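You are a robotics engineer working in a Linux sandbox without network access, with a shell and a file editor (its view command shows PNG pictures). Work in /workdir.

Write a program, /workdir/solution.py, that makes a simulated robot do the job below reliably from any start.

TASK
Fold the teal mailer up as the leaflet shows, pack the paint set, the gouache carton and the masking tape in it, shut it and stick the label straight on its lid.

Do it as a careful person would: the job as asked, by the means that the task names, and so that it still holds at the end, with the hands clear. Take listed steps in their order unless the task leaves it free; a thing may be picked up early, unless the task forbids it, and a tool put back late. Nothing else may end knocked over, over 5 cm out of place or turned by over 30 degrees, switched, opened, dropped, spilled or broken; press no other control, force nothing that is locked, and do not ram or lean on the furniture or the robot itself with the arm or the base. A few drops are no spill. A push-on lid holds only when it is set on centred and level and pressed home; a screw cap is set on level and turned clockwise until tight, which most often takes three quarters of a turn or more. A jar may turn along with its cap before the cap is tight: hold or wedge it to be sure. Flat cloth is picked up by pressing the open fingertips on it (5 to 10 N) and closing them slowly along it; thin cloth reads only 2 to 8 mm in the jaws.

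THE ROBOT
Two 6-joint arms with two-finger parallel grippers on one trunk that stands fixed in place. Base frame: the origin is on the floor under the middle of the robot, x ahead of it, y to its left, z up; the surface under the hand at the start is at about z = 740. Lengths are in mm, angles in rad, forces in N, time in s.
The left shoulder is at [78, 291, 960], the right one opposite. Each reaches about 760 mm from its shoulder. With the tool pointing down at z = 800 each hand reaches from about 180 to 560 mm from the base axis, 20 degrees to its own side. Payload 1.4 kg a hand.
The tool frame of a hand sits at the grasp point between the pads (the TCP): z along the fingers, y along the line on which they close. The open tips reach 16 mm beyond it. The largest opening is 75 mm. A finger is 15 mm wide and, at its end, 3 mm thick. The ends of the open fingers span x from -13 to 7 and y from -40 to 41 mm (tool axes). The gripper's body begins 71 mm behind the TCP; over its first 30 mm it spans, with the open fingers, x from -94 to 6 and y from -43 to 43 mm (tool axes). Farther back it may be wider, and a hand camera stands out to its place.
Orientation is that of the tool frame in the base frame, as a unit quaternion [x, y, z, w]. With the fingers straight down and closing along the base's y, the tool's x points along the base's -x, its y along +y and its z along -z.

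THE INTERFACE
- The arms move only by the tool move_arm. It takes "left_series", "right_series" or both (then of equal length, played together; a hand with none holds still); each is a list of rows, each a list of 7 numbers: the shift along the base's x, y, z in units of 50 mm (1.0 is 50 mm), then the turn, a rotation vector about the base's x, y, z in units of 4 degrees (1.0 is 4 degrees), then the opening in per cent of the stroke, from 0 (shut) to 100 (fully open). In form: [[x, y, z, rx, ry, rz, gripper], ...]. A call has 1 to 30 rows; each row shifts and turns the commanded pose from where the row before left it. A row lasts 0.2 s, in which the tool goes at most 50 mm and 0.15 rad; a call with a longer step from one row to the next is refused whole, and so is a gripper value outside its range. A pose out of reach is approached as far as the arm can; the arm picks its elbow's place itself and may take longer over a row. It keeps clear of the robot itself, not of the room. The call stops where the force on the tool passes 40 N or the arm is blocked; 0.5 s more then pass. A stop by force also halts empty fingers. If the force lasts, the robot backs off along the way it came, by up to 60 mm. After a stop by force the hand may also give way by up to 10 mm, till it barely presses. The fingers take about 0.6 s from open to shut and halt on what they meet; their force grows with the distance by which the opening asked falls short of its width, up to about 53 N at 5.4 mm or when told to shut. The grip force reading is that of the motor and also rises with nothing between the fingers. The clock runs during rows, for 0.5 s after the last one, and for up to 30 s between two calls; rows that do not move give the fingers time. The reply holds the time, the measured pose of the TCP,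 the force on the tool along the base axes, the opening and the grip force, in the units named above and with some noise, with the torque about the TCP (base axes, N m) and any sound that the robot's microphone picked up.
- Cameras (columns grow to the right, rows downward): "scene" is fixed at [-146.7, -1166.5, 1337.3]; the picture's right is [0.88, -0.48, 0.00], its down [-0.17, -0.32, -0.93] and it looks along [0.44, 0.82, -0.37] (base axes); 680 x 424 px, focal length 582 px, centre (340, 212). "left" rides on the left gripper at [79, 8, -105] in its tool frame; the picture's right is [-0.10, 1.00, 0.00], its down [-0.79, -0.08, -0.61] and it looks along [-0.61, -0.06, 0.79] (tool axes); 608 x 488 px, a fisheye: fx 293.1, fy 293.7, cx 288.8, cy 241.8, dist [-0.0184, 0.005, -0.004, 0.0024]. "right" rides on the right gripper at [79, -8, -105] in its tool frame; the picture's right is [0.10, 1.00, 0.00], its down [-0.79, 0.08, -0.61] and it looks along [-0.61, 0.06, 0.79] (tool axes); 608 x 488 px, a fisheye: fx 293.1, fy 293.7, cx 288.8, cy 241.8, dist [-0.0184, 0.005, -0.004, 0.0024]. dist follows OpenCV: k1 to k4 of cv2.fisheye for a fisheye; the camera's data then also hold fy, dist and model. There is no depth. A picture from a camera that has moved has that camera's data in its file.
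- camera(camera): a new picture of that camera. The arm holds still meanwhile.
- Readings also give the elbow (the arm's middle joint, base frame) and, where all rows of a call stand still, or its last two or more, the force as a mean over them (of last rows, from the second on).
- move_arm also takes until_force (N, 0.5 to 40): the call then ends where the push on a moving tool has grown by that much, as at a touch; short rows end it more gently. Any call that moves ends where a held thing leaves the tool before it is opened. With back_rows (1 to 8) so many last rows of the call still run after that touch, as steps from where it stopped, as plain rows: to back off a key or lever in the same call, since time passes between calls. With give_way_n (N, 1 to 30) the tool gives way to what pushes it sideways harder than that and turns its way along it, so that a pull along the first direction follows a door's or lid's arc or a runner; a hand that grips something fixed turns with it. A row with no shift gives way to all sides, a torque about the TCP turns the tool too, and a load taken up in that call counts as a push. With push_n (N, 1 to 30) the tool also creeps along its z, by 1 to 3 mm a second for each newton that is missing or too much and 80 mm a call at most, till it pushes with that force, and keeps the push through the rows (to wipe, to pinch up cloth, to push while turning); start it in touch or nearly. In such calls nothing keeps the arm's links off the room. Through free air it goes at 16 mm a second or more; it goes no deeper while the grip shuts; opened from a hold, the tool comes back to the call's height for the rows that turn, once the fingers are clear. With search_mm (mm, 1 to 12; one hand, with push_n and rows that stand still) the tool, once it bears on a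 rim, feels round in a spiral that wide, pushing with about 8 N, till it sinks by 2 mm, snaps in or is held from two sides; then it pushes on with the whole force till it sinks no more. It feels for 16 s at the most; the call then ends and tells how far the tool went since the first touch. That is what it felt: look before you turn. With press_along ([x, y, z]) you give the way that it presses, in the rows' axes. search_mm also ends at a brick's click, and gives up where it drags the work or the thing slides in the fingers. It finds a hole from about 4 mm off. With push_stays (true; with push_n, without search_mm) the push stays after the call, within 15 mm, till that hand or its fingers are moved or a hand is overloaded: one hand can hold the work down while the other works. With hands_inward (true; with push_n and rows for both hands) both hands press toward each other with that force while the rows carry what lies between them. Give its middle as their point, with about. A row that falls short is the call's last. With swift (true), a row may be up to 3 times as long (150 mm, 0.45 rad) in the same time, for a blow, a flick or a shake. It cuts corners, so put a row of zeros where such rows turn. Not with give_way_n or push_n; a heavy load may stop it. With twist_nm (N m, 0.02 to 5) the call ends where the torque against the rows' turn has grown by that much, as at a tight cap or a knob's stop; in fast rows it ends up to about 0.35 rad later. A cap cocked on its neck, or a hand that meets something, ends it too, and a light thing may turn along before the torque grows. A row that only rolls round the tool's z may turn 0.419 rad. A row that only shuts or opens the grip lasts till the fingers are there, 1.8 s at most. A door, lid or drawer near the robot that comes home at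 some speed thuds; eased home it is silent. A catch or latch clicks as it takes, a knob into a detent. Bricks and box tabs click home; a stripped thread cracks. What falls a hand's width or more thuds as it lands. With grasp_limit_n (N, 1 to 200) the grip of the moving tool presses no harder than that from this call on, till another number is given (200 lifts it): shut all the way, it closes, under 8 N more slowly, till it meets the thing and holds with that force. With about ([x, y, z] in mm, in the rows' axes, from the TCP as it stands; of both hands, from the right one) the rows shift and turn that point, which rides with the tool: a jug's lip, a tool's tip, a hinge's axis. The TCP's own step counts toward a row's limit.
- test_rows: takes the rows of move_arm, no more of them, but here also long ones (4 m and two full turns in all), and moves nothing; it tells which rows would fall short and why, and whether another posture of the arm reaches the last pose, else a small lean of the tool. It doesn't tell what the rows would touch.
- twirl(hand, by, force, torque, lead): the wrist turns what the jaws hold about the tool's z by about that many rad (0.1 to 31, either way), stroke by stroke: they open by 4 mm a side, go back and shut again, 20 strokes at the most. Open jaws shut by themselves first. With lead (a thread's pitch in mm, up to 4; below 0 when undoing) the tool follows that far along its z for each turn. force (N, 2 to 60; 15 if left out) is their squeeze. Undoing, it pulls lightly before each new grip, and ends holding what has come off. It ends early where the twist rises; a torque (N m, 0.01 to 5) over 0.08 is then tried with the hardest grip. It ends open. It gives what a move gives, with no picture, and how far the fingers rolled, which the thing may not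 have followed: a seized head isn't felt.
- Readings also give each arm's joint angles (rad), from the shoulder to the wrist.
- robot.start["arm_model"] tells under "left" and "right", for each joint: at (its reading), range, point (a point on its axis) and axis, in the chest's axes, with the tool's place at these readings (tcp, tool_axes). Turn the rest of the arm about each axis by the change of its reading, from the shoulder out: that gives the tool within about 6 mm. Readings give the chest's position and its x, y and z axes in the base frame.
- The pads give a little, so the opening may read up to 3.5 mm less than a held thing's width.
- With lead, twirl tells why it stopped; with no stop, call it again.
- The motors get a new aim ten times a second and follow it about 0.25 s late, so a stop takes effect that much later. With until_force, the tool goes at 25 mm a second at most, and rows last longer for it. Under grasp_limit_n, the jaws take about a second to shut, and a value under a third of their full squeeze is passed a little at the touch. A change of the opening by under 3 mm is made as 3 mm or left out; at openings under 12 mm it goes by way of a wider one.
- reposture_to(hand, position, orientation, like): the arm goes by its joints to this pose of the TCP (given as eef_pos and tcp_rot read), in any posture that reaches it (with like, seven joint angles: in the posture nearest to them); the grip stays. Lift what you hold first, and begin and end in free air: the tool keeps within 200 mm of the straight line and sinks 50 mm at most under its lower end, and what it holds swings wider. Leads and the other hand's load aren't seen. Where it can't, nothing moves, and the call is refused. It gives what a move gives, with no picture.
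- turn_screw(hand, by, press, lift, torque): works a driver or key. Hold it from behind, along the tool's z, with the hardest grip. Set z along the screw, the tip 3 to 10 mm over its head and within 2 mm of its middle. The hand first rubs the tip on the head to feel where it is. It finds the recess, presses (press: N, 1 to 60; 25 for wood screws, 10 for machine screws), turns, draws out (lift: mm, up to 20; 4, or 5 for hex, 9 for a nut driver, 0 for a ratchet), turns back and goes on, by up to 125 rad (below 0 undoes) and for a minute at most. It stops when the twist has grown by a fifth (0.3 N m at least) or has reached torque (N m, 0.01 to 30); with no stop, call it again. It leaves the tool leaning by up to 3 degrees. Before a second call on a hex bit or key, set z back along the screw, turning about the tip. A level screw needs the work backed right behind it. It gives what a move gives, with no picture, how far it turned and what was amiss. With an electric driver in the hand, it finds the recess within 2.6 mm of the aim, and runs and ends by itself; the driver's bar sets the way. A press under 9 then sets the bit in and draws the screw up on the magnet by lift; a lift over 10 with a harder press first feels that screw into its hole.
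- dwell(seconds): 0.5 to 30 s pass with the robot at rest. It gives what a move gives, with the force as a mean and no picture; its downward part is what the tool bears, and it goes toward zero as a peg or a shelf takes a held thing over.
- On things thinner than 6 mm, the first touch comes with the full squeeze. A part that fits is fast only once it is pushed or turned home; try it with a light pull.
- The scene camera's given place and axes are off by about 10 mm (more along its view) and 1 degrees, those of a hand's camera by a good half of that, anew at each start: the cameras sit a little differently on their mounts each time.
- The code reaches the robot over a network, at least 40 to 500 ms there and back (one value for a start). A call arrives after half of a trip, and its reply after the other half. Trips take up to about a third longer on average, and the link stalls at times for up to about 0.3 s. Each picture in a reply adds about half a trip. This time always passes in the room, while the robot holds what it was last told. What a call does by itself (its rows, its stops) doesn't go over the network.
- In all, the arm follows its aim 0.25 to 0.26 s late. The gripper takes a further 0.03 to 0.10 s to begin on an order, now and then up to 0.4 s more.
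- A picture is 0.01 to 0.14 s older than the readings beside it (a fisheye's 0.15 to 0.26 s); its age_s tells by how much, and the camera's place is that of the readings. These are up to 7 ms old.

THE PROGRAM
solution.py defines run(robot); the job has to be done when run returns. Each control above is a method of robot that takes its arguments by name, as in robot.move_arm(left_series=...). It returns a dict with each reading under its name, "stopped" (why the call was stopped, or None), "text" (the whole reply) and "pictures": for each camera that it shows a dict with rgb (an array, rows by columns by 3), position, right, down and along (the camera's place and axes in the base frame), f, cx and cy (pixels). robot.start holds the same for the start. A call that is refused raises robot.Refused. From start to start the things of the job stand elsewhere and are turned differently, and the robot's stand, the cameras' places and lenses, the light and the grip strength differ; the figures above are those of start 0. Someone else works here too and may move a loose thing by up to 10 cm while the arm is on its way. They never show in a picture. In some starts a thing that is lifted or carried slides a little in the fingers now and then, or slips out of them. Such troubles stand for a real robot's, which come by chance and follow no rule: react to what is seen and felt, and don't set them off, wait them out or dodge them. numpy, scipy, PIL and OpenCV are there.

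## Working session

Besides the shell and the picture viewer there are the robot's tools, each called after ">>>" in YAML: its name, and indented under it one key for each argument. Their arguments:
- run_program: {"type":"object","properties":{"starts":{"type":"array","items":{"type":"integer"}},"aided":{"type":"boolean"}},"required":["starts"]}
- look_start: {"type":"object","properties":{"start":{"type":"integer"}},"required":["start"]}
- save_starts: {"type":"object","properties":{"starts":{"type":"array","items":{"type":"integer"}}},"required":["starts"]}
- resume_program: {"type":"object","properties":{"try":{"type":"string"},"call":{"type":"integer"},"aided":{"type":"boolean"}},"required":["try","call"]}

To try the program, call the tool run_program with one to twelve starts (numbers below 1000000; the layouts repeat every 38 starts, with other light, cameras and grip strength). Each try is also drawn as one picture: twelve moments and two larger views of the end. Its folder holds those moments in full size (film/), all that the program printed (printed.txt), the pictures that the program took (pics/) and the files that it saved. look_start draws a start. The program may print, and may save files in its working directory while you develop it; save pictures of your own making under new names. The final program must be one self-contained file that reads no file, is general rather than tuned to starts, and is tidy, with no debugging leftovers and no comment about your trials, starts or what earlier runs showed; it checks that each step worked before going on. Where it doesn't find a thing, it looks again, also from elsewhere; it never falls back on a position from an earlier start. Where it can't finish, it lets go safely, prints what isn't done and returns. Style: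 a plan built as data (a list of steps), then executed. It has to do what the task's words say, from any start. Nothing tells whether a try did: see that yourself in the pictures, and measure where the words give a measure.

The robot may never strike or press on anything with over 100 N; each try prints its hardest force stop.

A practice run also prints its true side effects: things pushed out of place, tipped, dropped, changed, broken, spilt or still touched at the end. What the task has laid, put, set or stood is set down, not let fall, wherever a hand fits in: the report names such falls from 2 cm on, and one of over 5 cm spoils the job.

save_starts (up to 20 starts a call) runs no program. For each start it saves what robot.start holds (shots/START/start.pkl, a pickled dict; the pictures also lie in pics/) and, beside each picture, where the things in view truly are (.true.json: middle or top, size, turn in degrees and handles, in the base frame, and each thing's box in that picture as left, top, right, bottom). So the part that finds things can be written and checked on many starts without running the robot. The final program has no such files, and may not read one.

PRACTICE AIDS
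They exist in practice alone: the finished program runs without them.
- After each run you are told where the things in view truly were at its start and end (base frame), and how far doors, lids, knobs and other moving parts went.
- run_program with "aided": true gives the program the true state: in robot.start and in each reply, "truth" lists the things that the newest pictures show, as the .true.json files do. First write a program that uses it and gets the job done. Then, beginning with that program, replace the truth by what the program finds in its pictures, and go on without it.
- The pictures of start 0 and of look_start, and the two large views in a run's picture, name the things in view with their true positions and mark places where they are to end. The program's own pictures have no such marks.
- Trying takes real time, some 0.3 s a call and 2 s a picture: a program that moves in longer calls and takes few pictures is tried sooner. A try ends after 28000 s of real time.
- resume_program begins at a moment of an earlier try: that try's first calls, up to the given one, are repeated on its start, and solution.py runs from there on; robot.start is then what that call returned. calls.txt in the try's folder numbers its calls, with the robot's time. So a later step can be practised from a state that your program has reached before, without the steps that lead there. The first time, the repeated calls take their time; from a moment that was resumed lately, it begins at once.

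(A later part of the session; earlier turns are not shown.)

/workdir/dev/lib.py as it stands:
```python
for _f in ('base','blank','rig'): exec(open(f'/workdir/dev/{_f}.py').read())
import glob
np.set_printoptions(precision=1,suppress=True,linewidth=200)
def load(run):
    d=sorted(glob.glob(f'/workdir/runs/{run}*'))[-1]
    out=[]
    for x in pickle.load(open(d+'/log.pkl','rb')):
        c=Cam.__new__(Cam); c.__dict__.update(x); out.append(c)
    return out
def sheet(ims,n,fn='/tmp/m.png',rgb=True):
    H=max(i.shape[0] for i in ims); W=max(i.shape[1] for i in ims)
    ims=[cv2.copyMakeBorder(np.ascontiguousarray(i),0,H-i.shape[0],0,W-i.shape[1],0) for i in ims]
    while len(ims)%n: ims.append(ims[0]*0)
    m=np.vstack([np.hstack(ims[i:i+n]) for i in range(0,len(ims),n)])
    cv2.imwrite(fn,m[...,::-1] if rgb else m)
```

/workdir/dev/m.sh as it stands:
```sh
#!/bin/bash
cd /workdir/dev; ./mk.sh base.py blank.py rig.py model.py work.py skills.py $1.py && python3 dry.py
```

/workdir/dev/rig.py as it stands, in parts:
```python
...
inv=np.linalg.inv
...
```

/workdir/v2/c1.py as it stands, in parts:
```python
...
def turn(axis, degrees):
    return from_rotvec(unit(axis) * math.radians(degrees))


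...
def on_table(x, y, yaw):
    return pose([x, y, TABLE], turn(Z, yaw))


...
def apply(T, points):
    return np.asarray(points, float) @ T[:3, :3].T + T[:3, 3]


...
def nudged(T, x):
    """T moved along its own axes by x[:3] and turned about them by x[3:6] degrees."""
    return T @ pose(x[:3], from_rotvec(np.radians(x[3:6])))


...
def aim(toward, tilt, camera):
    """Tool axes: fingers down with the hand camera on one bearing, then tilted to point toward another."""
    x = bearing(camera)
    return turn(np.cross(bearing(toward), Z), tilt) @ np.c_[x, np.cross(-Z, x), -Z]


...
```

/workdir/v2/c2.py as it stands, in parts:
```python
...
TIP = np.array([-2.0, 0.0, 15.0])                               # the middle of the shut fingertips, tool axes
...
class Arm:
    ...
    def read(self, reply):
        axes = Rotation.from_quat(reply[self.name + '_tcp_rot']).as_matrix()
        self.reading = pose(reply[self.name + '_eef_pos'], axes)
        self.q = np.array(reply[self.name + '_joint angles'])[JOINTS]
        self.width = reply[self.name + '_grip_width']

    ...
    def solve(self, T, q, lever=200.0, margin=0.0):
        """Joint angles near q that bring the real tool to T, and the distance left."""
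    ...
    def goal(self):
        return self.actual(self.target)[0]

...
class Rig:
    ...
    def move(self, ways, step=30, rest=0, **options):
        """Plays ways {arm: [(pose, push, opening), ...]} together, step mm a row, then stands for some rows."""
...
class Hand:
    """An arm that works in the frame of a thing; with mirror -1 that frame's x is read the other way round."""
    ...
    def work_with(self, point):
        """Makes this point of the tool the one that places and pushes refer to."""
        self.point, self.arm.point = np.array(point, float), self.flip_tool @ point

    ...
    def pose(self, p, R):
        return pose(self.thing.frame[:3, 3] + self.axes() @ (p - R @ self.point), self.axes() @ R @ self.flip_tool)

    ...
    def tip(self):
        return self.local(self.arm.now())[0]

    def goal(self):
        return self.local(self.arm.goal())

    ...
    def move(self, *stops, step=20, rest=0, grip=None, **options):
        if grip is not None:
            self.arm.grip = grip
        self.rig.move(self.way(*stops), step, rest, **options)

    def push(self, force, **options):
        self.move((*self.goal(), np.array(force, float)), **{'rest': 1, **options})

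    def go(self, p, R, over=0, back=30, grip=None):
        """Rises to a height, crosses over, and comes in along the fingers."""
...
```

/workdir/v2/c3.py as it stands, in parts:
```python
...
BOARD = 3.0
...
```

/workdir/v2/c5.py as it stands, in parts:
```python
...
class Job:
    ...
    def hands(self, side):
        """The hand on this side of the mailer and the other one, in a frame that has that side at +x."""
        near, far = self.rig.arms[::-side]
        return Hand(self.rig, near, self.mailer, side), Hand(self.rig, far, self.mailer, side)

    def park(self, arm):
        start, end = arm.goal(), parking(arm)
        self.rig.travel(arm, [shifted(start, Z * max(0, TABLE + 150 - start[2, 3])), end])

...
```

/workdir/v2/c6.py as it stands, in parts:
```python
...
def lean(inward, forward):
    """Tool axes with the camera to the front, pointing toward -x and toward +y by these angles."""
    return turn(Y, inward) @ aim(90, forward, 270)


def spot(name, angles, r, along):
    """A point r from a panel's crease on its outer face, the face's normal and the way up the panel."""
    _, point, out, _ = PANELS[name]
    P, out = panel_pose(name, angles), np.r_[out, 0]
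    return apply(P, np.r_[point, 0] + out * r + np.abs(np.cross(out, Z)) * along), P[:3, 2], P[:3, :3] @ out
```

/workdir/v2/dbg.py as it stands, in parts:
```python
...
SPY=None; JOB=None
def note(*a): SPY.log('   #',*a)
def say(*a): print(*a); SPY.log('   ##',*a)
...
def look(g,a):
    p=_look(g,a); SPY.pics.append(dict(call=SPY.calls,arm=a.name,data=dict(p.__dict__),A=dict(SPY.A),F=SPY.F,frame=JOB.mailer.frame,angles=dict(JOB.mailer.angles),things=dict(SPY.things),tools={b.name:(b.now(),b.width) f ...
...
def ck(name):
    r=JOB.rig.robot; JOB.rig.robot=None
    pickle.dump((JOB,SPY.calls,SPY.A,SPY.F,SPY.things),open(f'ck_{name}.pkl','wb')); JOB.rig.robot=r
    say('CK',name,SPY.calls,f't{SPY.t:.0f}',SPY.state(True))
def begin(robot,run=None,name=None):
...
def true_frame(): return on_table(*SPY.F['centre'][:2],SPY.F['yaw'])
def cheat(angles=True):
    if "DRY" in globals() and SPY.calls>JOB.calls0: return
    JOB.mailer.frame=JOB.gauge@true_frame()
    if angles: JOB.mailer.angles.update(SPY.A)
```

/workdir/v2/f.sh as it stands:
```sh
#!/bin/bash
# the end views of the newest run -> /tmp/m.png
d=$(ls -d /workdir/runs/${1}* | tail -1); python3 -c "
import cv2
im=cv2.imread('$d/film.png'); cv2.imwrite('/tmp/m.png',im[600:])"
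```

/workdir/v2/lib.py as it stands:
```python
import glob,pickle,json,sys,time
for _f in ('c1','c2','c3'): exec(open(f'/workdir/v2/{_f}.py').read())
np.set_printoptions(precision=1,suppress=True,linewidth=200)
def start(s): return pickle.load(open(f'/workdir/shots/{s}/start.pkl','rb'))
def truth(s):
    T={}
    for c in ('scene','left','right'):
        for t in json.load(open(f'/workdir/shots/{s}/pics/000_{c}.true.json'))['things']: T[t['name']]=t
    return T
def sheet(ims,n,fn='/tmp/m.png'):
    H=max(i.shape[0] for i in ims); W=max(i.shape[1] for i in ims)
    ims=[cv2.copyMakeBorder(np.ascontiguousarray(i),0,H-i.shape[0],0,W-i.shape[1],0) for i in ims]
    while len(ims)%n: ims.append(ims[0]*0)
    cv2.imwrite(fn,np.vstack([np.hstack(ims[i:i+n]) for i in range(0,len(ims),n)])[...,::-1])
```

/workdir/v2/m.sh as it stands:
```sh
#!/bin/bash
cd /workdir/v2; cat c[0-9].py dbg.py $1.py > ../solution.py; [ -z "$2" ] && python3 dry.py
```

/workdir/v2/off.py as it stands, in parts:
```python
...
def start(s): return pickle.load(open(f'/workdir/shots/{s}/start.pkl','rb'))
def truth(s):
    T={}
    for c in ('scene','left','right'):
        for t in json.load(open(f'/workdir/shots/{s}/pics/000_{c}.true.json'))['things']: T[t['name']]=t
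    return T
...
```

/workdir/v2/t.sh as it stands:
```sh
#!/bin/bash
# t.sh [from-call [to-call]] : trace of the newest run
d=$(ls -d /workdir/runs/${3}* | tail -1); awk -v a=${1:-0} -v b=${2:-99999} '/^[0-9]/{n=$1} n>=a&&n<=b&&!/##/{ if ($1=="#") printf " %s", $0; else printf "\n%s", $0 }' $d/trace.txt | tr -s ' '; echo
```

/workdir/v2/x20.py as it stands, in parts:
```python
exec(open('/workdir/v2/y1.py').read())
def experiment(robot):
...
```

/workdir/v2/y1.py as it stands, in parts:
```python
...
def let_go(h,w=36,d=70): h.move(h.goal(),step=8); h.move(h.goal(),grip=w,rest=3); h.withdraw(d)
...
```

>>> resume_program:
  try: "093_start11"
  call: 314
  aided: true

```text
start 11: the program ran to its end; ended at 663 s after 4 calls; force stops 0; side effects: pc mailer flap is still touched; pc mailer left side is still touched; pc mailer left inner is still touched; picture: runs/094_start11/film.png
truly, at the start (base frame, mm): teal mailer middle [424.0, 25.0, 741.0], turned -67.0 degrees; paint set middle [518.0, 330.0, 750.0], turned 20.0 degrees; teal mailer inside top [428.0, 27.0, 743.0], turned -67.0 degrees; gouache carton middle [405.0, 340.0, 751.0], turned 161.0 degrees; masking tape middle [441.0, 507.0, 749.0], turned 161.0 degrees; label middle [473.0, -305.0, 815.0], turned -85.0 degrees; teal mailer left inner wall middle [353.0, 193.0, 741.0], turned to 0.0 degrees (shut 90.0, open 0.0); sienna watercolour pan middle [393.0, -558.0, 752.0], turned -91.0 degrees; teal mailer left wall top middle [365.0, 165.0, 741.0], turned to 0.0 degrees (shut 90.0, open 0.0); teal mailer left outer wall middle [377.0, 136.0, 741.0], turned to -0.0 degrees (shut 90.0, open 0.0); lime watercolour pan middle [457.0, -557.0, 752.0], turned -84.0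 degrees; rose watercolour pan middle [393.0, -603.0, 752.0], turned -90.0 degrees; teal mailer left front ear middle [303.0, 98.0, 741.0], turned to -0.0 degrees (shut 90.0, open 0.0); label feeder middle [523.0, -301.0, 777.0], turned -85.0 degrees; teal mailer left back ear middle [455.0, 163.0, 741.0], turned to 0.0 degrees (shut 90.0, open 0.0); grey watercolour pan middle [457.0, -605.0, 752.0], turned -93.0 degrees
truly, at the end (base frame, mm): teal mailer middle [389.0, 27.0, 741.0], turned -91.0 degrees; paint set middle [518.0, 330.0, 750.0], turned 20.0 degrees; teal mailer inside top [393.0, 27.0, 743.0], turned -91.0 degrees; gouache carton middle [405.0, 340.0, 751.0], turned 161.0 degrees; masking tape middle [441.0, 507.0, 749.0], turned 161.0 degrees; teal mailer tuck flap middle [454.0, 26.0, 930.0], turned to 4.5 degrees (shut 90.0, open 0.0); teal mailer left wall top middle [391.0, 117.0, 797.0], turned to 87.9 degrees (shut 90.0, open 0.0); teal mailer left inner wall middle [391.0, 114.0, 770.0], turned to 92.6 degrees (shut 90.0, open 0.0); teal mailer left outer wall middle [391.0, 121.0, 769.0], turned to 89.5 degrees (shut 90.0, open 0.0); teal mailer lid middle [450.0, 26.0, 851.0], turned to -5.4 degrees (shut 90.0, open 0.0); teal mailer front wall middle [333.0, 28.0, 769.0], turned to 90.5 degrees (shut 90.0, open 0.0); teal mailer right lid wing middle [428.0, -55.0, 854.0], turned to 91.8 degrees (shut 90.0, open 0.0); teal mailer left lid wing middle [431.0, 106.0, 854.0], turned to 97.7 degrees (shut 90.0, open 0.0); teal mailer back wall middle [445.0, 26.0, 769.0], turned to 90.7 degrees (shut 90.0, open 0.0); teal mailer right wall top middle [388.0, -63.0, 797.0], turned to 82.7 degrees (shut 90.0, open 0.0); teal mailer right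 inner wall middle [388.0, -59.0, 770.0], turned to 96.5 degrees (shut 90.0, open 0.0)
truly, parts that move: teal mailer left inner wall turns from 90 (shut) to 0 (open) degrees: 0 at the start, 0 to 94.6 on the way, 92.6 at the end; teal mailer left wall top turns from 90 (shut) to 0 (open) degrees: 0 at the start, 0 to 87.9 on the way, 87.9 at the end; teal mailer left outer wall turns from 90 (shut) to 0 (open) degrees: -0 at the start, -0 to 90.4 on the way, 89.5 at the end; teal mailer left front ear turns from 90 (shut) to 0 (open) degrees: -0 at the start, -0 to -0 on the way, -0 at the end; teal mailer left back ear turns from 90 (shut) to 0 (open) degrees: 0 at the start, 0 to 0 on the way, 0 at the end; teal mailer tuck flap turns from 90 (shut) to 0 (open) degrees: 1.2 at the start, -0.7 to 5 on the way, 4.5 at the end; teal mailer right lid wing turns from 90 (shut) to 0 (open) degrees: 91.9 at the start, 91.8 to 91.9 on the way, 91.8 at the end; teal mailer lid turns from 90 (shut) to 0 (open) degrees: -2.9 at the start, -5.5 to -0.7 on the way, -5.4 at the end
TROUBLE a move was cut short: out of reach
END 318 t663 Il=93 Tl=88 Ol=90 FEl=90 BEl=90 FEr=90 Wl=98 fr=90 ba=91 Or=90 li=-5 BEr=90 Tr=83 Wr=92 Ir=96 fl=4 @=(389,27,741,-91,0) [318]
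```

```bash
cd /workdir/v2 && ./t.sh 315 | cut -c1-220; ./f.sh
```

```text
315 L -91,-52,75 e1,0,2 w36 | fr=90
316 L -90,-25,39 e0,-0,1 w36 | 
317 L -87,-25,40 e3,0,2 w10 !Tl,Ol,Il | Il=93 Tl=87 li=-5 @=(389,27,742,-91,0)
318 L -87,-27,37 e0,0,0 w9 !Ol,Tl,Il | Tl=88 fl=4 @=(389,27,741,-91,0) lBODY STOP a move was cut short: out of reach
```

```bash
cd /workdir/v2 && cat >> y1.py <<'EOF'
def clamp(j,side,p=(90,-28,38),R=lean(4,31)):
    h,_=j.hands(side); p=np.array(p,float); h.go(p,R,back=45,grip=36); h.move((p,R),grip=0,rest=4); h.push(-8*Z)
EOF
./m.sh x20 | tail -1 | cut -c1-300; grep 'GAP\|JOI\|BODY\|TROU\|lHIT' /tmp/dry/trace.txt | cut -c1-150 | sed 's/e-\?0,-\?0,-\?0//'
```

```text
END 353 t66 @=(390,26,742,-90,0) [316, 319, 320, 321, 322, 323, 324, 325, 326, 327, 328, 337, 338]
316 L -90,-28,38  w36 !Wl |  lHIT Wl:2@3
```

```bash
cd /workdir/v2 && sed -i 's/p=(90,-28,38),R=lean(4,31)/p=(90,-33,40),R=lean(6,31)/' y1.py && ./m.sh x20 | tail -1 | cut -c1-300; grep 'GAP\|JOI\|BODY\|TROU\|lHIT' /tmp/dry/trace.txt | cut -c1-150 | sed 's/e-\?0,-\?0,-\?0//'
```

```text
END 353 t66 @=(390,26,742,-90,0) [319, 320, 321, 322, 323, 324, 325, 326, 327, 328, 337, 338]
```

>>> resume_program:
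  try: "093_start11"
  call: 314
  aided: true

```text
start 11: the program ran to its end; ended at 724 s after 41 calls; force stops 0; side effects: pc mailer lid is still touched; picture: runs/095_start11/film.png
truly, at the start (base frame, mm): teal mailer middle [424.0, 25.0, 741.0], turned -67.0 degrees; paint set middle [518.0, 330.0, 750.0], turned 20.0 degrees; teal mailer inside top [428.0, 27.0, 743.0], turned -67.0 degrees; gouache carton middle [405.0, 340.0, 751.0], turned 161.0 degrees; masking tape middle [441.0, 507.0, 749.0], turned 161.0 degrees; label middle [473.0, -305.0, 815.0], turned -85.0 degrees; teal mailer left inner wall middle [353.0, 193.0, 741.0], turned to 0.0 degrees (shut 90.0, open 0.0); sienna watercolour pan middle [393.0, -558.0, 752.0], turned -91.0 degrees; teal mailer left wall top middle [365.0, 165.0, 741.0], turned to 0.0 degrees (shut 90.0, open 0.0); teal mailer left outer wall middle [377.0, 136.0, 741.0], turned to -0.0 degrees (shut 90.0, open 0.0); lime watercolour pan middle [457.0, -557.0, 752.0], turned -84.0 degrees; rose watercolour pan middle [393.0, -603.0, 752.0], turned -90.0 degrees; teal mailer left front ear middle [303.0, 98.0, 741.0], turned to -0.0 degrees (shut 90.0, open 0.0); label feeder middle [523.0, -301.0, 777.0], turned -85.0 degrees; teal mailer left back ear middle [455.0, 163.0, 741.0], turned to 0.0 degrees (shut 90.0, open 0.0); grey watercolour pan middle [457.0, -605.0, 752.0], turned -93.0 degrees
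truly, at the end (base frame, mm): teal mailer middle [341.0, 25.0, 741.0], turned -118.0 degrees; paint set middle [518.0, 330.0, 750.0], turned 20.0 degrees; gouache carton middle [405.0, 340.0, 751.0], turned 161.0 degrees; masking tape middle [441.0, 507.0, 749.0], turned 161.0 degrees; teal mailer right lid wing middle [313.0, -52.0, 837.0], turned to 91.7 degrees (shut 90.0, open 0.0); teal mailer lid middle [367.0, 11.0, 845.0], turned to 26.2 degrees (shut 90.0, open 0.0); teal mailer tuck flap middle [324.0, 34.0, 888.0], turned to 75.5 degrees (shut 90.0, open 0.0); teal mailer right wall top middle [299.0, -55.0, 797.0], turned to 82.7 degrees (shut 90.0, open 0.0); teal mailer left lid wing middle [388.0, 90.0, 837.0], turned to 97.5 degrees (shut 90.0, open 0.0); teal mailer right inner wall middle [301.0, -51.0, 770.0], turned to 96.5 degrees (shut 90.0, open 0.0); teal mailer left wall top middle [383.0, 105.0, 796.0], turned to 92.6 degrees (shut 90.0, open 0.0); teal mailer right outer wall middle [297.0, -58.0, 769.0], turned to 89.5 degrees (shut 90.0, open 0.0); teal mailer left front ear middle [355.0, 120.0, 768.0], turned to 89.5 degrees (shut 90.0, open 0.0); teal mailer front wall middle [291.0, 51.0, 769.0], turned to 90.3 degrees (shut 90.0, open 0.0); teal mailer left outer wall middle [384.0, 108.0, 769.0], turned to 89.5 degrees (shut 90.0, open 0.0); teal mailer back wall middle [390.0, -1.0, 769.0], turned to 91.3 degrees (shut 90.0, open 0.0)
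truly, parts that move: teal mailer left inner wall turns from 90 (shut) to 0 (open) degrees: 0 at the start, 0 to 93.7 on the way, 86.6 at the end; teal mailer left wall top turns from 90 (shut) to 0 (open) degrees: 0 at the start, 0 to 94 on the way, 92.6 at the end; teal mailer left outer wall turns from 90 (shut) to 0 (open) degrees: -0 at the start, -0 to 90.4 on the way, 89.5 at the end; teal mailer left front ear turns from 90 (shut) to 0 (open) degrees: -0 at the start, -0 to 90 on the way, 89.5 at the end; teal mailer left back ear turns from 90 (shut) to 0 (open) degrees: 0 at the start, 0 to 0 on the way, 0 at the end; teal mailer tuck flap turns from 90 (shut) to 0 (open) degrees: 5 at the start, 4.3 to 147.1 on the way, 75.5 at the end; teal mailer left lid wing turns from 90 (shut) to 0 (open) degrees: 97.7 at the start, 97.5 to 97.7 on the way, 97.5 at the end; teal mailer lid turns from 90 (shut) to 0 (open) degrees: -5.5 at the start, -64.5 to 51.4 on the way, 26.2 at the end
CK cl 318 t662 Il=93 Tl=87 Ol=90 FEl=90 BEl=90 FEr=90 Wl=98 fr=90 ba=91 Or=90 li=-5 BEr=90 Tr=83 Wr=92 Ir=96 fl=5 @=(390,27,741,-91,0)
CK folded 325 t673 Il=90 Tl=91 Ol=90 FEl=90 BEl=90 FEr=90 Wl=98 fr=90 ba=89 Or=90 li=-34 BEr=90 Tr=83 Wr=92 Ir=96 fl=82 @=(392,29,744,-90,2)
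CK flap 328 t677 Il=86 Tl=94 Ol=90 FEl=90 BEl=90 FEr=90 Wl=98 fr=90 ba=89 Or=90 li=-32 BEr=90 Tr=83 Wr=92 Ir=96 fl=75 @=(391,28,749,-90,4)
CK rest 334 t688 Il=86 Tl=93 Ol=90 FEl=90 BEl=90 FEr=90 Wl=98 fr=90 ba=89 Or=90 li=-31 BEr=90 Tr=83 Wr=92 Ir=96 fl=75 @=(394,29,741,-89,0)
CK in 347 t713 Il=87 Tl=93 Ol=90 FEl=90 BEl=90 FEr=90 Wl=98 fr=90 ba=91 Or=90 li=27 BEr=90 Tr=83 Wr=92 Ir=96 fl=117 @=(386,27,741,-93,0)
CK down 351 t719 Il=87 Tl=93 Ol=90 FEl=90 BEl=90 FEr=90 Wl=98 fr=90 ba=91 Or=90 li=51 BEr=90 Tr=83 Wr=92 Ir=96 fl=75 @=(386,27,741,-93,0)
CK end 355 t723 Il=87 Tl=93 Ol=90 FEl=90 BEl=90 FEr=90 Wl=98 fr=90 ba=91 Or=90 li=26 BEr=90 Tr=83 Wr=92 Ir=96 fl=76 @=(341,25,741,-118,0)
END 355 t723 Il=87 Tl=93 Ol=90 FEl=90 BEl=90 FEr=90 Wl=98 fr=90 ba=91 Or=90 li=26 BEr=90 Tr=83 Wr=92 Ir=96 fl=76 @=(341,25,741,-118,0) [345]
```

```bash
cd /workdir/v2 && ./t.sh 315 | cut -c1-220; ./f.sh
```

```text
315 L -93,-56,80 e1,-0,2 w36 | fr=90
316 L -89,-31,42 e1,2,2 w36 | 
317 L -86,-31,42 e4,2,2 w10 !Tl | li=-5 @=(390,27,742,-91,0)
318 L -85,-30,43 e5,3,3 f0,0,-8 w10 | Il=93 Tl=87 @=(390,27,741,-91,0)
319 R 34,62,184 e-0,-0,2 w2 !fl | fl=4 @=(390,27,742,-91,0)
320 R 31,78,181 e1,-8,6 w2 !fl | Il=92 Tl=88 ba=90 li=-16 fl=39 @=(391,27,742,-90,0) # (70, 45)
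321 R 28,111,159 e-2,-3,6 w2 !fl | Tl=89 li=-37 fl=82 @=(392,28,743,-90,1) # (50, 85)
322 R 26,129,136 e-4,-1,7 w2 !fl | Il=91 Tl=90 ba=89 li=-52 fl=113 # (35, 115)
323 R 24,138,119 e-6,-0,10 w2 !fl | Il=90 li=-60 fl=132 @=(392,28,744,-90,2) # (25, 135)
324 R 25,142,109 e-5,1,11 w2 !fl | li=-64 fl=147 # (20, 150)
325 R 25,107,163 e-5,2,4 w2 !fl | Tl=91 li=-34 fl=82 @=(392,29,744,-90,2)
326 R 25,107,163 e-5,2,4 w2 !fl | 
327 R 27,109,163 e-3,3,4 w40 | Il=87 Tl=94 li=-32 fl=75 @=(391,28,748,-90,4)
328 R 58,63,204 e-1,2,0 w40 | Il=86 @=(391,28,749,-90,4)
329 L -90,-30,42 e0,3,2 w9 | @=(393,28,750,-90,5)
330 L -90,-30,42 e-0,3,2 w36 | Tl=93 li=-31 @=(394,30,741,-89,0)
331 L -95,-58,83 e-0,0,0 w36 | 
332 L -112,-42,98 e-0,-0,0 w0 | 
333 L -91,-25,69 e0,-0,1 w0 | 
334 L -89,-26,62 e2,-1,3 f0,0,-9 w0 | @=(394,29,741,-89,0)
335 R 36,80,187 e1,-1,4 w75 | 
336 R 16,81,124 e1,0,-3 w75 !fl,li | 
337 R 16,25,144 e1,-4,-5 f-0,-1,0 w75 !fl,li | li=-7 @=(394,29,742,-89,0) # 95
338 R 17,2,147 e2,-2,-2 f-0,-1,-0 w75 !fl | li=6 @=(392,28,741,-90,0) # 80
339 R 16,-19,138 e1,-1,-0 f-0,-1,-1 w75 !fl | li=22 # 65
340 R 14,-29,124 e-1,4,3 f-0,-1,-1 w75 !li,fl | li=31 # 52
341 R 18,7,133 e3,30,18 f0,1,-1 w48 !fl | Il=87 li=10 fl=111 @=(386,26,741,-93,0) # 44 95 36.49389983890388
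342 R 18,5,132 e3,27,30 f0,2,-1 w48 !fl | li=14 fl=112 @=(386,26,742,-93,0) # 38 110 36.44672301184214
343 R 17,6,131 e2,30,40 f0,2,-1 w48 !fl,li | li=17 fl=114 @=(386,26,741,-93,0) # 31 112 38.31669649849671
344 R 18,10,131 e3,36,51 f0,2,-1 w47 !fl | li=18 fl=119 # 24 112 41.08962639650027
345 R 16,5,100 e0,0,0 w44 !li,fl | ba=91 li=23 @=(387,26,742,-93,1) HALT3
346 L -85,-23,65 e4,2,4 f0,0,-9 w0 R 13,0,96 e-2,29,25 f0,2,-1 w44 !li,fl | li=27 fl=117 @=(386,27,741,-93,0)
347 R 13,0,96 e-2,29,25 f0,2,-1 w44 !li,fl | # 18 108 44.48297931842584
348 R 9,-21,76 e-6,18,15 f0,0,-2 w75 !li | li=44 fl=76 # 16
349 R 8,-23,73 e-7,23,20 f0,0,-3 w75 | li=50 fl=75 # 8
350 R 7,-23,72 e-8,27,28 f0,0,-4 w75 | li=51 # 0
351 R 7,-22,73 e-8,28,29 f0,0,-10 w75 | # 0
352 R 40,-75,103 e1,-0,-2 w75 !fl | li=27 fl=76 @=(343,24,742,-117,0)
353 L -121,-51,106 e0,-0,1 w0 | li=26 @=(341,25,741,-118,0)
```

```bash
cd /workdir/v2 && python3 - <<'EOF'
exec(open('lib.py').read())
T=truth(11)
for k in ('paint set','gouache carton','masking tape','label','label feeder','teal mailer inside'): print(T.get(k))
st=start(11); print(st['arm_model']['left']['range'], st['arm_model']['left']['point'][0])
EOF
cat off.py | head -70
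```

```text
{'name': 'paint set', 'centre': [518.0, 330.0, 750.0], 'size': [72.0, 54.0, 21.0], 'yaw': 20.0, 'tilt': 0, 'foot_top_z': [740.0, 761.0], 'box': [565, 267, 590, 298]}
{'name': 'gouache carton', 'centre': [405.0, 340.0, 751.0], 'size': [92.0, 28.0, 22.0], 'yaw': 161.0, 'tilt': 0, 'foot_top_z': [740.0, 762.0], 'box': [587, 226, 615, 266]}
{'name': 'masking tape', 'centre': [441.0, 507.0, 749.0], 'size': [50.0, 50.0, 19.0], 'yaw': 161.0, 'tilt': 0, 'foot_top_z': [740.0, 759.0], 'box': [609, 253, 615, 270]}
{'name': 'label', 'centre': [473.0, -305.0, 815.0], 'size': [80.0, 66.0, 0.0], 'yaw': -85.0, 'tilt': 0, 'foot_top_z': [815.0, 816.0], 'box': [324, 273, 371, 310]}
{'name': 'label feeder', 'centre': [523.0, -301.0, 777.0], 'size': [120.0, 118.0, 75.0], 'yaw': -85.0, 'tilt': 0, 'foot_top_z': [740.0, 815.0], 'box': [304, 253, 372, 341]}
{'name': 'teal mailer inside', 'top': [428.0, 27.0, 743.0], 'size': [142.0, 86.0], 'yaw': -67.0}
[[-2.58309, 3.01942], [-1.53589, 2.05949], [0.0, 0.0], [0.03491, 3.05433], [-1.53589, 1.53589], [0.03491, 3.10669], [-2.05949, 2.05949]] [60.0, 300.0, -40.9]
import glob,pickle,json,sys,time,os
os.makedirs('/tmp/dry',exist_ok=True); os.chdir('/tmp/dry')
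for _f in sorted(glob.glob('/workdir/v2/c[0-9].py'))+['/workdir/v2/dbg.py']: exec(compile(open(_f).read(),_f,'exec'))
def load(run,name): return pickle.load(open(glob.glob(f'/workdir/runs/{run}_*/ck_{name}.pkl')[0],'rb'))[0]
def pics(run):
    out=pickle.load(open(glob.glob(f'/workdir/runs/{run}_*/pics.pkl')[0],'rb'))
    for d in out: d['p']=Picture.__new__(Picture); d['p'].__dict__.update(d['data'])
    return out
def start(s): return pickle.load(open(f'/workdir/shots/{s}/start.pkl','rb'))
def truth(s):
    T={}
    for c in ('scene','left','right'):
        for t in json.load(open(f'/workdir/shots/{s}/pics/000_{c}.true.json'))['things']: T[t['name']]=t
    return T
def sheet(ims,n,fn='/tmp/m.png'):
    H=max(i.shape[0] for i in ims); W=max(i.shape[1] for i in ims)
    ims=[cv2.copyMakeBorder(np.ascontiguousarray(i),0,H-i.shape[0],0,W-i.shape[1],0) for i in ims]
    while len(ims)%n: ims.append(ims[0]*0)
    cv2.imwrite(fn,np.vstack([np.hstack(ims[i:i+n]) for i in range(0,len(ims),n)])[...,::-1])
import itertools
ST=start(13); RIG=Rig(type('R',(),{'start':ST}))
def hands(F,side=1):
    m=Mailer(); m.frame=F; near,far=RIG.arms[::-side]
    return Hand(RIG,near,m,side),Hand(RIG,far,m,side)
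def st(h,p,R,f=(0,0,0),pt=TIP,w=0,q=None):
    """margin, balls, guard, body gap, tool pose in the (mirrored) mailer frame, q"""
    a=h.arm; h.work_with(pt); T=h.pose(np.array(p,float),R); q,e=a.solve(T,a.rest if q is None else q)
    qc=q+a.point_jacobian(q).T@(h.axes()@np.array(f,float))*(1+FLEX)/STIFFNESS
    m=-e/100 if e>1 else min(min((x-a.limits[0]).min(),(a.limits[1]-x).min(),x[2]-.45) for x in (q,qc))
    B=balls(a,qc); body=np.where(B[:,2]-B[:,3]<860,B[:,0]-B[:,3]-168,99).min()
    return dict(m=m,B=balls(a,q),G=guard(a,qc),body=body,T=pose(np.array(p,float)-R@pt,R),q=q,w=w)
def cl(s,A,skip=25):
    c=clear(s['T'],s['w'],A,skip,99); return min([(v,k) for k,v in c.items()]+[(99,'')])
def path(h,stops):
    """stops: (angles,p,R,f,pt,w)"""
    out=[]; q=None
    for A,*x in stops: s=st(h,*x,q=q); q=s['q']; s['A']=A; out.append(s)
    return out
def report(P,skip=25): return dict(m=round(min(s['m'] for s in P),2),body=round(min(s['body'] for s in P)),cl=[cl(s,s['A'],skip) for s in P])
def pair(s,P): return min(apart(s['T'],s['w'],x['T'],x['w']) for x in P),min(gap(s['G'],x['G']) for x in P)
def search(cases,p,f,tilts=(0,15,30,45,55),towards=range(0,360,20),cams=range(0,360,45),n=6,pt=TIP,w=0,skip=25):
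    """cases: (hand, path of the other hand)"""
    out=[]
    for tilt in tilts:
        for to in (towards if tilt else [0]):
            for cam in cams:
                R=aim(to,tilt,to+cam); s=dict(T=pose(np.array(p,float)-R@pt,R),w=w)
                c=min(cl(s,x['A'],skip) for x in cases[0][1][::2]+cases[0][1][-1:])
                if c[0]<3: continue
                r=[]
                for h,P in cases:
                    s=st(h,p,R,f,pt,w); r.append((s['m'],s['body'],*pair(s,P)))
                    if s['m']<.08: break
                r=np.min(r,0)
                if r[0]>=.08: out.append((min(r[1]+10,r[2],r[3],c[0]+8,40)+10*min(r[0],.5),(to,tilt,(to+cam)%360),r.round(2).tolist(),c))
    for x in sorted(out,key=lambda x:-x[0])[:n]: print(round(x[0]),x[1],'m%.2f body%.0f gap%.0f guard%.0f'%tuple(x[2]),x[3])
def face(name,A,x,r,off=-3):
    """a point off the outer face of a panel (flat coordinates) and its normal"""
    P=panel_pose(name,A); return apply(P,[x,r,off]),P[:3,2]
```

```bash
cd /workdir/v2 && cat >> y1.py <<'EOF'
class Thing:
    def __init__(s,frame): s.frame=frame
def margin(arm,T):
    q,left=arm.solve(T,arm.rest); return -left if left>1 else min((q-arm.limits[0]).min(),(arm.limits[1]-q).min(),q[2]-.45)
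def pick(j,name,limit,tilts=(12,20,28)):
    t=SPY.things[name]; arm=j.rig.left; F=j.gauge@on_table(*t['centre'][:2],t['yaw'])
    opts=[(min(margin(arm,h.pose(Z*z,aim(0,tilt,180))) for z in (8,70))-tilt/100,tilt,h) for tilt in tilts for yaw in range(0,360,30 if 'tape' in name else 180) for h in [Hand(j.rig,arm,Thing(nudged(F,[0,0,0,0,0,yaw])))]]
    m,tilt,h=max(opts,key=lambda o:o[0]); note(m,tilt); R=aim(0,tilt,180); p=np.array([0,0,7.])
    h.go(p+Z*35,R,150,back=0,grip=75); h.move((p,R),step=10,rest=1); h.move((p,R),grip=0,rest=7,grasp_limit_n=limit); arm.holding=True
    z=h.tip()[2]; h.move((p+Z*110,R)); return R,z
def put(j,name,R,z,x,y):
    _,h=j.hands(1); p=np.array([x,y,z+BOARD]); w=h.arm.width
    h.go(p+Z*75,R,130,back=0); h.move((p+Z*12,R),step=12,rest=1); h.move((p,R,-Z),step=4,rest=1); h.arm.holding=False
    h.move((p,R),grip=w+12,rest=5); h.move((p+Z*80,R),step=12); say(name,apply(inv(true_frame()),SPY.things[name]['centre']),SPY.things[name]['yaw'])
def nudge(j,x,y0,y1):
    _,h=j.hands(1); R=turn(X,12)@aim(0,12,180)
    h.go(np.array([x,y0,80.]),R,back=0,grip=0); h.move(([x,y0,12],R),step=12); h.move(([x,y1,12],R),step=5,rest=2); h.move(([x,y0,14],R),([x,y0,90],R),step=12)
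EOF
cat > x21.py <<'EOF'
exec(open('/workdir/v2/y1.py').read())
def experiment(robot):
    j=begin(robot,'095','flap'); let_go(j.hands(-1)[0],36,50); j.park(j.rig.right); cheat()
    put(j,'gouache carton',*pick(j,'gouache carton',8),-27,12); cheat(); nudge(j,-27,-16,22); ck('carton'); cheat()
    put(j,'paint set',*pick(j,'paint set',14),36,-10); ck('paint'); cheat()
    put(j,'masking tape',*pick(j,'masking tape',8),-42,-10); j.rig.look(j.rig.left); ck('packed')
    for name in ('gouache carton','paint set','masking tape'): say(name,apply(inv(true_frame()),SPY.things[name]['centre']),SPY.things[name]['yaw'])
EOF
./m.sh x21 | tail -1 | cut -c1-300; grep 'GAP\|JOI\|BODY\|TROU\|HIT\|^   # ' /tmp/dry/trace.txt | cut -c1-150 | sed 's/e-\?0,-\?0,-\?0//'
```

```text
END 364 t89 @=(391,28,749,-90,4) [332, 337, 338, 339, 340, 341, 342, 344, 346, 350, 351, 352, 353, 354, 355, 359, 360, 361, 362, 363]
332 R 361,-121,205  w40 |  rHIT fl:11@0
   # 0.8693324941275212 12
337 L -27,12,85  w0 !fl |  lHIT fl:0@13
338 L -27,12,22  w0 |  lHIT fl:0@0 arm:-2@5
339 L -27,12,10  f0,0,-1 w0 |  lHIT arm:-13@3
340 L -27,12,10  w12 |  lHIT arm:-13@0
341 L -27,12,90  w12 !fl |  lHIT arm:-3@0 fl:0@4
342 L -27,-16,80  w0 |  lHIT fl:0@0
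344 L -27,22,12  w0 |  lHIT arm:3@7
   # 0.9191330195581231 28
346 L -304,128,42  w75 |  lHIT Wl:0@4 fl:1@4
350 L 36,-10,85  w0 |  lHIT fl:0@13 Wl:0@12
351 L 36,-10,22  w0 !Wr |  lHIT Wr:2@5
352 L 36,-10,10  f0,0,-1 w0 !Wr |  lHIT Wr:0@1 arm:2@3
353 L 36,-10,10  w12 !Wr |  lHIT Wr:0@0 arm:2@0
354 L 36,-10,90  w12 |  lHIT Wr:2@0
   # 0.8684684149130066 20
355 L -481,51,42  w75 |  lHIT fl:0@5 Wl:0@5
359 L -42,-10,85  w0 |  lHIT Wl:9@22
360 L -42,-10,22  w0 !Wl |  lHIT Wl:0@2 arm:2@5
361 L -42,-10,10  f0,0,-1 w0 !Wl |  lHIT Wl:1@0 arm:-8@3
362 L -42,-10,10  w12 !Wl |  lHIT Wl:1@0 arm:-8@0
363 L -42,-10,90  w12 |  lHIT Wl:0@1 arm:2@0
```

```bash
cd /workdir/v2 && sed -i 's/opts=\[(min(margin(arm,h.pose(Z\*z,aim(0,tilt,180))) for z in (8,70))-tilt\/100/opts=[(min(.4,*(margin(arm,h.pose(Z*z,aim(0,tilt,180))) for z in (8,70)))-tilt\/100/' y1.py && sed -i "s/j=begin(robot,'095','flap');/j=begin(robot,'095','flap'); j.mailer.angles.update(lid=-31,flap=75);/" x21.py; ./m.sh x21 | tail -1 | cut -c1-300; grep 'GAP\|JOI\|BODY\|TROU\|HIT\|^   # ' /tmp/dry/trace.txt | cut -c1-150 | sed 's/e-\?0,-\?0,-\?0//'
```

```text
END 364 t86 @=(391,28,749,-90,4) [338, 339, 340, 341, 346, 350, 355]
   # 0.28 12
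338 L -27,12,22  w0 |  lHIT arm:2@5
339 L -27,12,10  f0,0,-1 w0 |  lHIT arm:-7@3
340 L -27,12,10  w12 |  lHIT arm:-7@0
341 L -27,12,90  w12 |  lHIT arm:2@0
   # 0.28 12
346 L -304,128,42  w75 |  lHIT Wl:8@4
350 L 36,-10,85  w0 |  lHIT fl:0@11 Wl:0@11
   # 0.28 12
355 L -481,51,42  w75 |  lHIT Wl:9@4
```

```bash
cd /workdir/v2 && python3 - <<'EOF'
s=open('y1.py').read()
s=s.replace("    h.go(p+Z*75,R,130,back=0); h.move((p+Z*12,R)","    h.go(np.array([-230,-20,110.]),R,110,back=0); h.go(p+Z*75,R,back=0); h.move((p+Z*12,R)")
s=s.replace("h.move((p+Z*80,R),step=12); say(","h.move((p+Z*80,R),step=12); say(")
s=s.replace("    m,tilt,h=max(opts","    b=j.hands(1)[1]\n    if abs(b.goal()[0][0])<100: b.go(np.array([-230,-20,110.]),b.goal()[1],back=0)\n    m,tilt,h=max(opts")
open('y1.py','w').write(s)
EOF
sed -i 's/-27,12); cheat(); nudge(j,-27,-16,22)/-27,8); cheat(); nudge(j,-27,-20,22)/' x21.py; ./m.sh x21 | tail -1 | cut -c1-300; grep 'GAP\|JOI\|BODY\|TROU\|HIT' /tmp/dry/trace.txt | cut -c1-150 | sed 's/e-\?0,-\?0,-\?0//'
```

```text
END 370 t98 @=(391,28,749,-90,4) [340, 341, 342, 343]
340 L -27,8,22  w0 |  lHIT arm:5@5
341 L -27,8,10  f0,0,-1 w0 |  lHIT arm:-3@3
342 L -27,8,10  w12 |  lHIT arm:-3@0
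343 L -27,8,90  w12 |  lHIT arm:5@0
```

>>> resume_program:
  try: "095_start11"
  call: 328
  aided: true

```text
start 11: the program ran to its end; ended at 781 s after 42 calls; force stops 0; side effects: none; picture: runs/096_start11/film.png
truly, at the start (base frame, mm): teal mailer middle [424.0, 25.0, 741.0], turned -67.0 degrees; paint set middle [518.0, 330.0, 750.0], turned 20.0 degrees; teal mailer inside top [428.0, 27.0, 743.0], turned -67.0 degrees; gouache carton middle [405.0, 340.0, 751.0], turned 161.0 degrees; masking tape middle [441.0, 507.0, 749.0], turned 161.0 degrees; label middle [473.0, -305.0, 815.0], turned -85.0 degrees; teal mailer left inner wall middle [353.0, 193.0, 741.0], turned to 0.0 degrees (shut 90.0, open 0.0); sienna watercolour pan middle [393.0, -558.0, 752.0], turned -91.0 degrees; teal mailer left wall top middle [365.0, 165.0, 741.0], turned to 0.0 degrees (shut 90.0, open 0.0); teal mailer left outer wall middle [377.0, 136.0, 741.0], turned to -0.0 degrees (shut 90.0, open 0.0); lime watercolour pan middle [457.0, -557.0, 752.0], turned -84.0 degrees; rose watercolour pan middle [393.0, -603.0, 752.0], turned -90.0 degrees; teal mailer left front ear middle [303.0, 98.0, 741.0], turned to -0.0 degrees (shut 90.0, open 0.0); label feeder middle [523.0, -301.0, 777.0], turned -85.0 degrees; teal mailer left back ear middle [455.0, 163.0, 741.0], turned to 0.0 degrees (shut 90.0, open 0.0); grey watercolour pan middle [457.0, -605.0, 752.0], turned -93.0 degrees
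truly, at the end (base frame, mm): teal mailer middle [397.0, 29.0, 741.0], turned -86.0 degrees; paint set middle [389.0, 6.0, 753.0], turned -86.0 degrees; teal mailer inside top [401.0, 30.0, 743.0], turned -86.0 degrees; gouache carton middle [436.0, 61.0, 754.0], turned 94.0 degrees; masking tape middle [384.0, 73.0, 752.0], turned 123.0 degrees; label middle [473.0, -305.0, 815.0], turned -85.0 degrees; teal mailer left wall top middle [390.0, 119.0, 796.0], turned to 92.7 degrees (shut 90.0, open 0.0); teal mailer left inner wall middle [390.0, 115.0, 769.0], turned to 86.6 degrees (shut 90.0, open 0.0); teal mailer left lid wing middle [461.0, 114.0, 855.0], turned to 97.5 degrees (shut 90.0, open 0.0); teal mailer left outer wall middle [390.0, 123.0, 769.0], turned to 89.5 degrees (shut 90.0, open 0.0); teal mailer front wall middle [340.0, 25.0, 769.0], turned to 89.0 degrees (shut 90.0, open 0.0); teal mailer lid middle [483.0, 36.0, 843.0], turned to -31.3 degrees (shut 90.0, open 0.0); teal mailer back wall middle [454.0, 34.0, 769.0], turned to 89.1 degrees (shut 90.0, open 0.0); teal mailer tuck flap middle [496.0, 37.0, 907.0], turned to 75.1 degrees (shut 90.0, open 0.0); teal mailer right wall top middle [404.0, -61.0, 797.0], turned to 82.7 degrees (shut 90.0, open 0.0); teal mailer right inner wall middle [404.0, -57.0, 770.0], turned to 96.4 degrees (shut 90.0, open 0.0)
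truly, parts that move: teal mailer left inner wall turns from 90 (shut) to 0 (open) degrees: 0 at the start, 0 to 93.7 on the way, 86.6 at the end; teal mailer left wall top turns from 90 (shut) to 0 (open) degrees: 0 at the start, 0 to 94 on the way, 92.7 at the end; teal mailer left outer wall turns from 90 (shut) to 0 (open) degrees: -0 at the start, -0 to 89.6 on the way, 89.5 at the end; teal mailer left front ear turns from 90 (shut) to 0 (open) degrees: -0 at the start, -0 to 89.5 on the way, 89.5 at the end; teal mailer left back ear turns from 90 (shut) to 0 (open) degrees: 0 at the start, 0 to 0 on the way, 0 at the end; teal mailer tuck flap turns from 90 (shut) to 0 (open) degrees: 5 at the start, 4.3 to 147.1 on the way, 75.1 at the end; teal mailer left lid wing turns from 90 (shut) to 0 (open) degrees: 97.7 at the start, 97.5 to 97.7 on the way, 97.5 at the end; teal mailer lid turns from 90 (shut) to 0 (open) degrees: -5.5 at the start, -64.5 to -5.2 on the way, -31.3 at the end
gouache carton [-29.8  11.5  14. ] 91.0
CK carton 347 t724 Il=86 Tl=93 Ol=90 FEl=90 BEl=90 FEr=90 Wl=98 fr=90 ba=89 Or=90 li=-32 BEr=90 Tr=83 Wr=92 Ir=96 fl=75 @=(397,30,741,-89,0)
paint set [23.4 -9.7 13. ] -86.0
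CK paint 358 t754 Il=87 Tl=93 Ol=90 FEl=90 BEl=90 FEr=90 Wl=98 fr=89 ba=89 Or=90 li=-32 BEr=90 Tr=83 Wr=86 Ir=96 fl=75 @=(397,29,741,-86,0)
masking tape [-44.8  -9.9  12. ] 123.0
CK packed 370 t781 Il=87 Tl=93 Ol=90 FEl=90 BEl=90 FEr=90 Wl=98 fr=89 ba=89 Or=90 li=-31 BEr=90 Tr=83 Wr=86 Ir=96 fl=75 @=(397,29,741,-86,0)
gouache carton [-29.2  41.1  14. ] 94.0
paint set [22.4 -9.6 13. ] -86.0
masking tape [-44.8  -9.9  12. ] 123.0
END 370 t781 Il=87 Tl=93 Ol=90 FEl=90 BEl=90 FEr=90 Wl=98 fr=89 ba=89 Or=90 li=-31 BEr=90 Tr=83 Wr=86 Ir=96 fl=75 @=(397,29,741,-86,0) []
```

```bash
cd /workdir/v2 && ./t.sh 329 | cut -c1-220; ./f.sh
```

```text
329 L -90,-30,42 e0,3,2 w9 | @=(393,28,750,-90,5)
330 L -90,-30,42 e-0,3,2 w36 | Tl=93 li=-31 @=(394,30,741,-89,0)
331 L -95,-58,83 e-0,0,0 w36 | 
332 R 363,-120,204 e2,1,-1 w40 | 
333 L -230,-20,109 e-0,-0,-1 w36 | # 0.28 12
334 L -309,15,41 e0,-1,-1 w75 | 
335 L -309,16,6 e0,-1,-1 w75 | 
336 L -309,14,5 e0,-2,-2 w28 | 
337 L -310,17,116 e-1,0,-1 w28 | 
338 L -229,-22,110 e1,-2,-0 w28 | 
339 L -26,5,79 e1,-3,-3 w28 | 
340 L -26,6,20 e1,-2,0 w28 | 
341 L -24,9,10 e3,1,2 f0,0,-1 w28 | li=-34 @=(394,30,742,-89,0)
342 L -23,10,11 e4,2,3 w39 | 
343 L -25,7,88 e2,-1,0 w39 | li=-32 @=(394,30,741,-89,0)
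344 L -27,-19,79 e-0,1,-1 w11 | 
345 L -25,-20,11 e2,0,-1 w0 | 
346 L -26,21,13 e1,-1,1 w0 | @=(397,30,741,-89,0)
347 L -26,-20,90 e1,-0,0 w0 | 
348 L -232,-22,110 e-2,-2,-0 w0 | # 0.28 12
349 L -297,129,43 e1,2,1 w75 | 
350 L -298,127,8 e-0,1,1 w75 | 
351 L -299,126,6 e-2,-1,-1 w54 | 
352 L -299,124,113 e-2,-2,-4 w54 | 
353 L -230,-20,109 e0,-0,-1 w54 | 
354 L 36,-12,82 e0,-2,-2 w54 | 
355 L 35,-12,19 e-1,-2,-2 w54 | @=(398,29,741,-89,0)
356 L 34,-12,11 e-2,-2,2 f0,0,-1 w54 !fr | @=(398,30,741,-89,0)
357 L 37,-9,12 e1,1,3 w66 !fr,Wr | Il=87 fr=89 ba=88 li=-37 @=(396,29,741,-87,0)
358 L 35,-9,89 e-1,1,-0 w66 | ba=89 li=-32 Wr=86 @=(397,29,741,-86,0)
359 L -231,-20,111 e-1,0,1 w66 | # 0.28 12
360 L -475,77,44 e-1,0,2 w75 | 
361 L -473,78,8 e0,1,1 w75 | 
362 L -475,76,6 e-1,-1,-1 w50 | 
363 L -475,76,117 e-1,-1,-0 w50 | 
364 L -228,-22,108 e2,-2,-2 w50 | 
365 L -40,-11,83 e2,-1,-1 w50 | 
366 L -41,-12,22 e1,-2,1 w50 | 
367 L -42,-12,12 e0,-3,3 f0,0,-1 w50 | 
368 L -41,-13,13 e1,-3,3 w61 !fr | li=-31
369 L -42,-11,89 e0,-1,0 w62 | 
```

View /tmp/m.png

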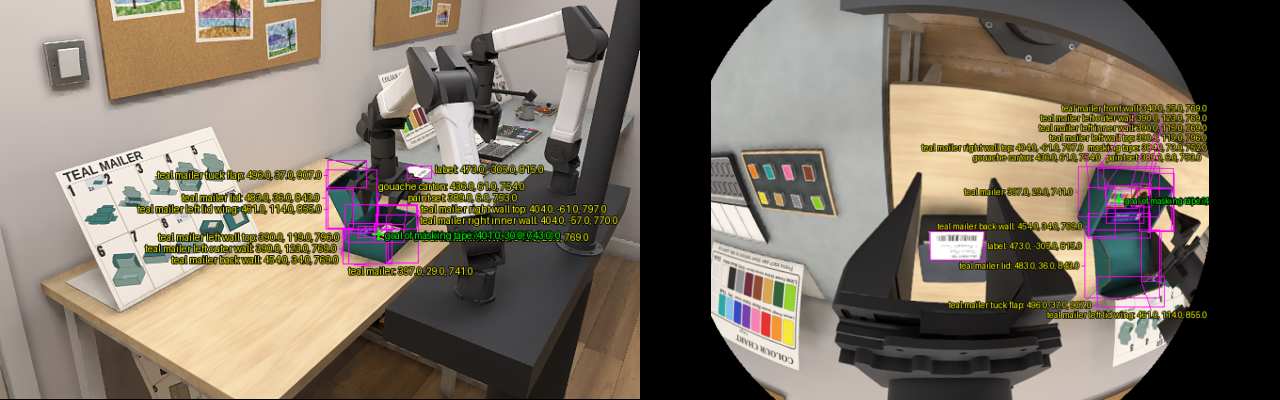

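```bash
cd /workdir/v2 && cat >> y1.py <<'EOF'
def lower(j):
    _,h=j.hands(-1); h.work_with(TIP); R=aim(0,22,180); a0=j.mailer.angles['lid']
    def at(a,off=0):
        p,n,up=spot('lid',{'back':90,'lid':a},np.interp(a,[0,75],[94,72]),-10); return p-n*(off+np.interp(a,[-35,0,50,80],[17,5,3,0])),R
    h.go(*at(a0,16),250,back=50,grip=0); h.move(*[at(a) for a in np.linspace(a0,76,9)],step=12,rest=1); ck('lowered')
    h.move(*[at(a) for a in (60,45,30)],(at(30)[0]+[-10,0,50],R),step=15); j.mailer.angles['lid']=38
def tuck(j):
    _,h=j.hands(-1); h.work_with(TIP); w=42
    def at(y,z,pitch,w=w,push=0): return np.array([-10,y,z])+turn(X,pitch)@Y*w/2,turn(X,pitch)@aim(0,18,180),-Z*push,w
    h.go(*at(-42,150,0)[:2],back=20,grip=w)
    for s in ((-42,125,2),(-42,110,5),(-42,95,10),(-43,80,14),(-45,69,15),(-49,62,14)): h.move(at(*s,push=2),step=5,rest=1)
    ck('in')
    def rear(y,z,pitch,push): return np.array([-10,y,z])-turn(X,pitch)@Y*37.5,turn(X,pitch)@aim(0,18,180),-Z*push,75
    h.move(rear(-10,72,16,2),step=4,rest=2); h.move(rear(-22,64,16,3),rear(-30,58,16,4),step=4,rest=2); h.move(rear(-30,58,16,9),rest=2); ck('down')
    h.move(rear(-30,58,16,0),rear(-30,80,16,0),step=8); h.move(rear(-30,140,16,0),rest=5)
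EOF
cat > x22.py <<'EOF'
exec(open('/workdir/v2/y1.py').read())
def experiment(robot):
    j=begin(robot,'096','packed'); b=j.hands(1)[1]; b.go(np.array([-230,-20,110.]),b.goal()[1],back=0); j.park(j.rig.left); cheat()
    lower(j); ck('low'); cheat(); tuck(j); j.rig.look(j.rig.left); j.rig.look(j.rig.right); ck('shut')
EOF
./m.sh x22 | tail -1 | cut -c1-300; grep 'GAP\|JOI\|BODY\|TROU\|HIT' /tmp/dry/trace.txt | cut -c1-150 | sed 's/e-\?0,-\?0,-\?0//'
```

```text
END 373 t12 @=(397,29,741,-86,0) [373]
373 R 35,123,160  w0 |  rHIT fl:7@20 li:11@20
   ## TROUBLE the right hand cannot reach [526.   5. 904.]
```

```bash
cd /workdir/v2 && cat >> y1.py <<'EOF'
def lower(j):
    _,h=j.hands(-1); h.work_with(TIP); a0=j.mailer.angles['lid']
    def at(a,off=0):
        p,n,up=spot('lid',{'back':90,'lid':a},np.interp(a,[0,75],[92,72]),np.interp(a,[-30,30],[-35,-15]))
        return p-n*(off+np.interp(a,[-35,0,50,80],[20,7,3,0])),turn(X,np.interp(a,[-30,20],[12,0]))@aim(0,np.interp(a,[-30,60],[42,28]),180)
    h.go(*at(a0,14),200,back=70,grip=0); h.move(*[at(a) for a in np.linspace(a0,76,9)],step=12,rest=1); ck('lowered')
    h.move(*[at(a) for a in (60,45,30)],(at(30)[0]+[-10,0,50],at(30)[1]),step=15); j.mailer.angles['lid']=38
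EOF
sed -i "s/j=begin(robot,'096','packed');/j=begin(robot,'096','packed'); j.mailer.angles.update(lid=-31,flap=75);/" x22.py
./m.sh x22 | tail -1 | cut -c1-300; grep 'GAP\|JOI\|BODY\|TROU\|HIT' /tmp/dry/trace.txt | cut -c1-150 | sed 's/e-\?0,-\?0,-\?0//'
```

```text
END 391 t44 @=(397,29,741,-86,0) [374, 375, 381, 382, 383, 384, 385, 386, 387, 388, 389]
374 R 35,133,118  w0 !li,fl |  rHIT li:0@4 fl:0@4
375 R 15,-13,76  w0 |  rHIT li:0@0 fl:0@0
381 R 10,-21,99  f0,0,-2 w42 !li,fl |  rHIT li:0@0 fl:0@2
382 R 10,-23,85  f0,0,-2 w42 !li,fl |  rHIT li:0@0 fl:0@0
383 R 10,-25,74  f0,0,-2 w42 !li,fl |  rHIT li:0@0 fl:0@0
384 R 10,-29,67  f0,0,-2 w42 !li,fl |  rHIT li:0@0 fl:0@0
385 R 10,-46,62  f0,0,-2 w75 !li,fl |  rHIT li:0@0 fl:0@0
386 R 10,-66,48  f0,0,-4 w75 !fl |  rHIT fl:0@0 li:2@0
387 R 10,-66,48  f0,0,-9 w75 !fl |  rHIT fl:0@0
388 R 10,-66,70  w75 !fl |  rHIT fl:0@0
389 R 10,-66,130  w75 |  rHIT fl:0@0
```

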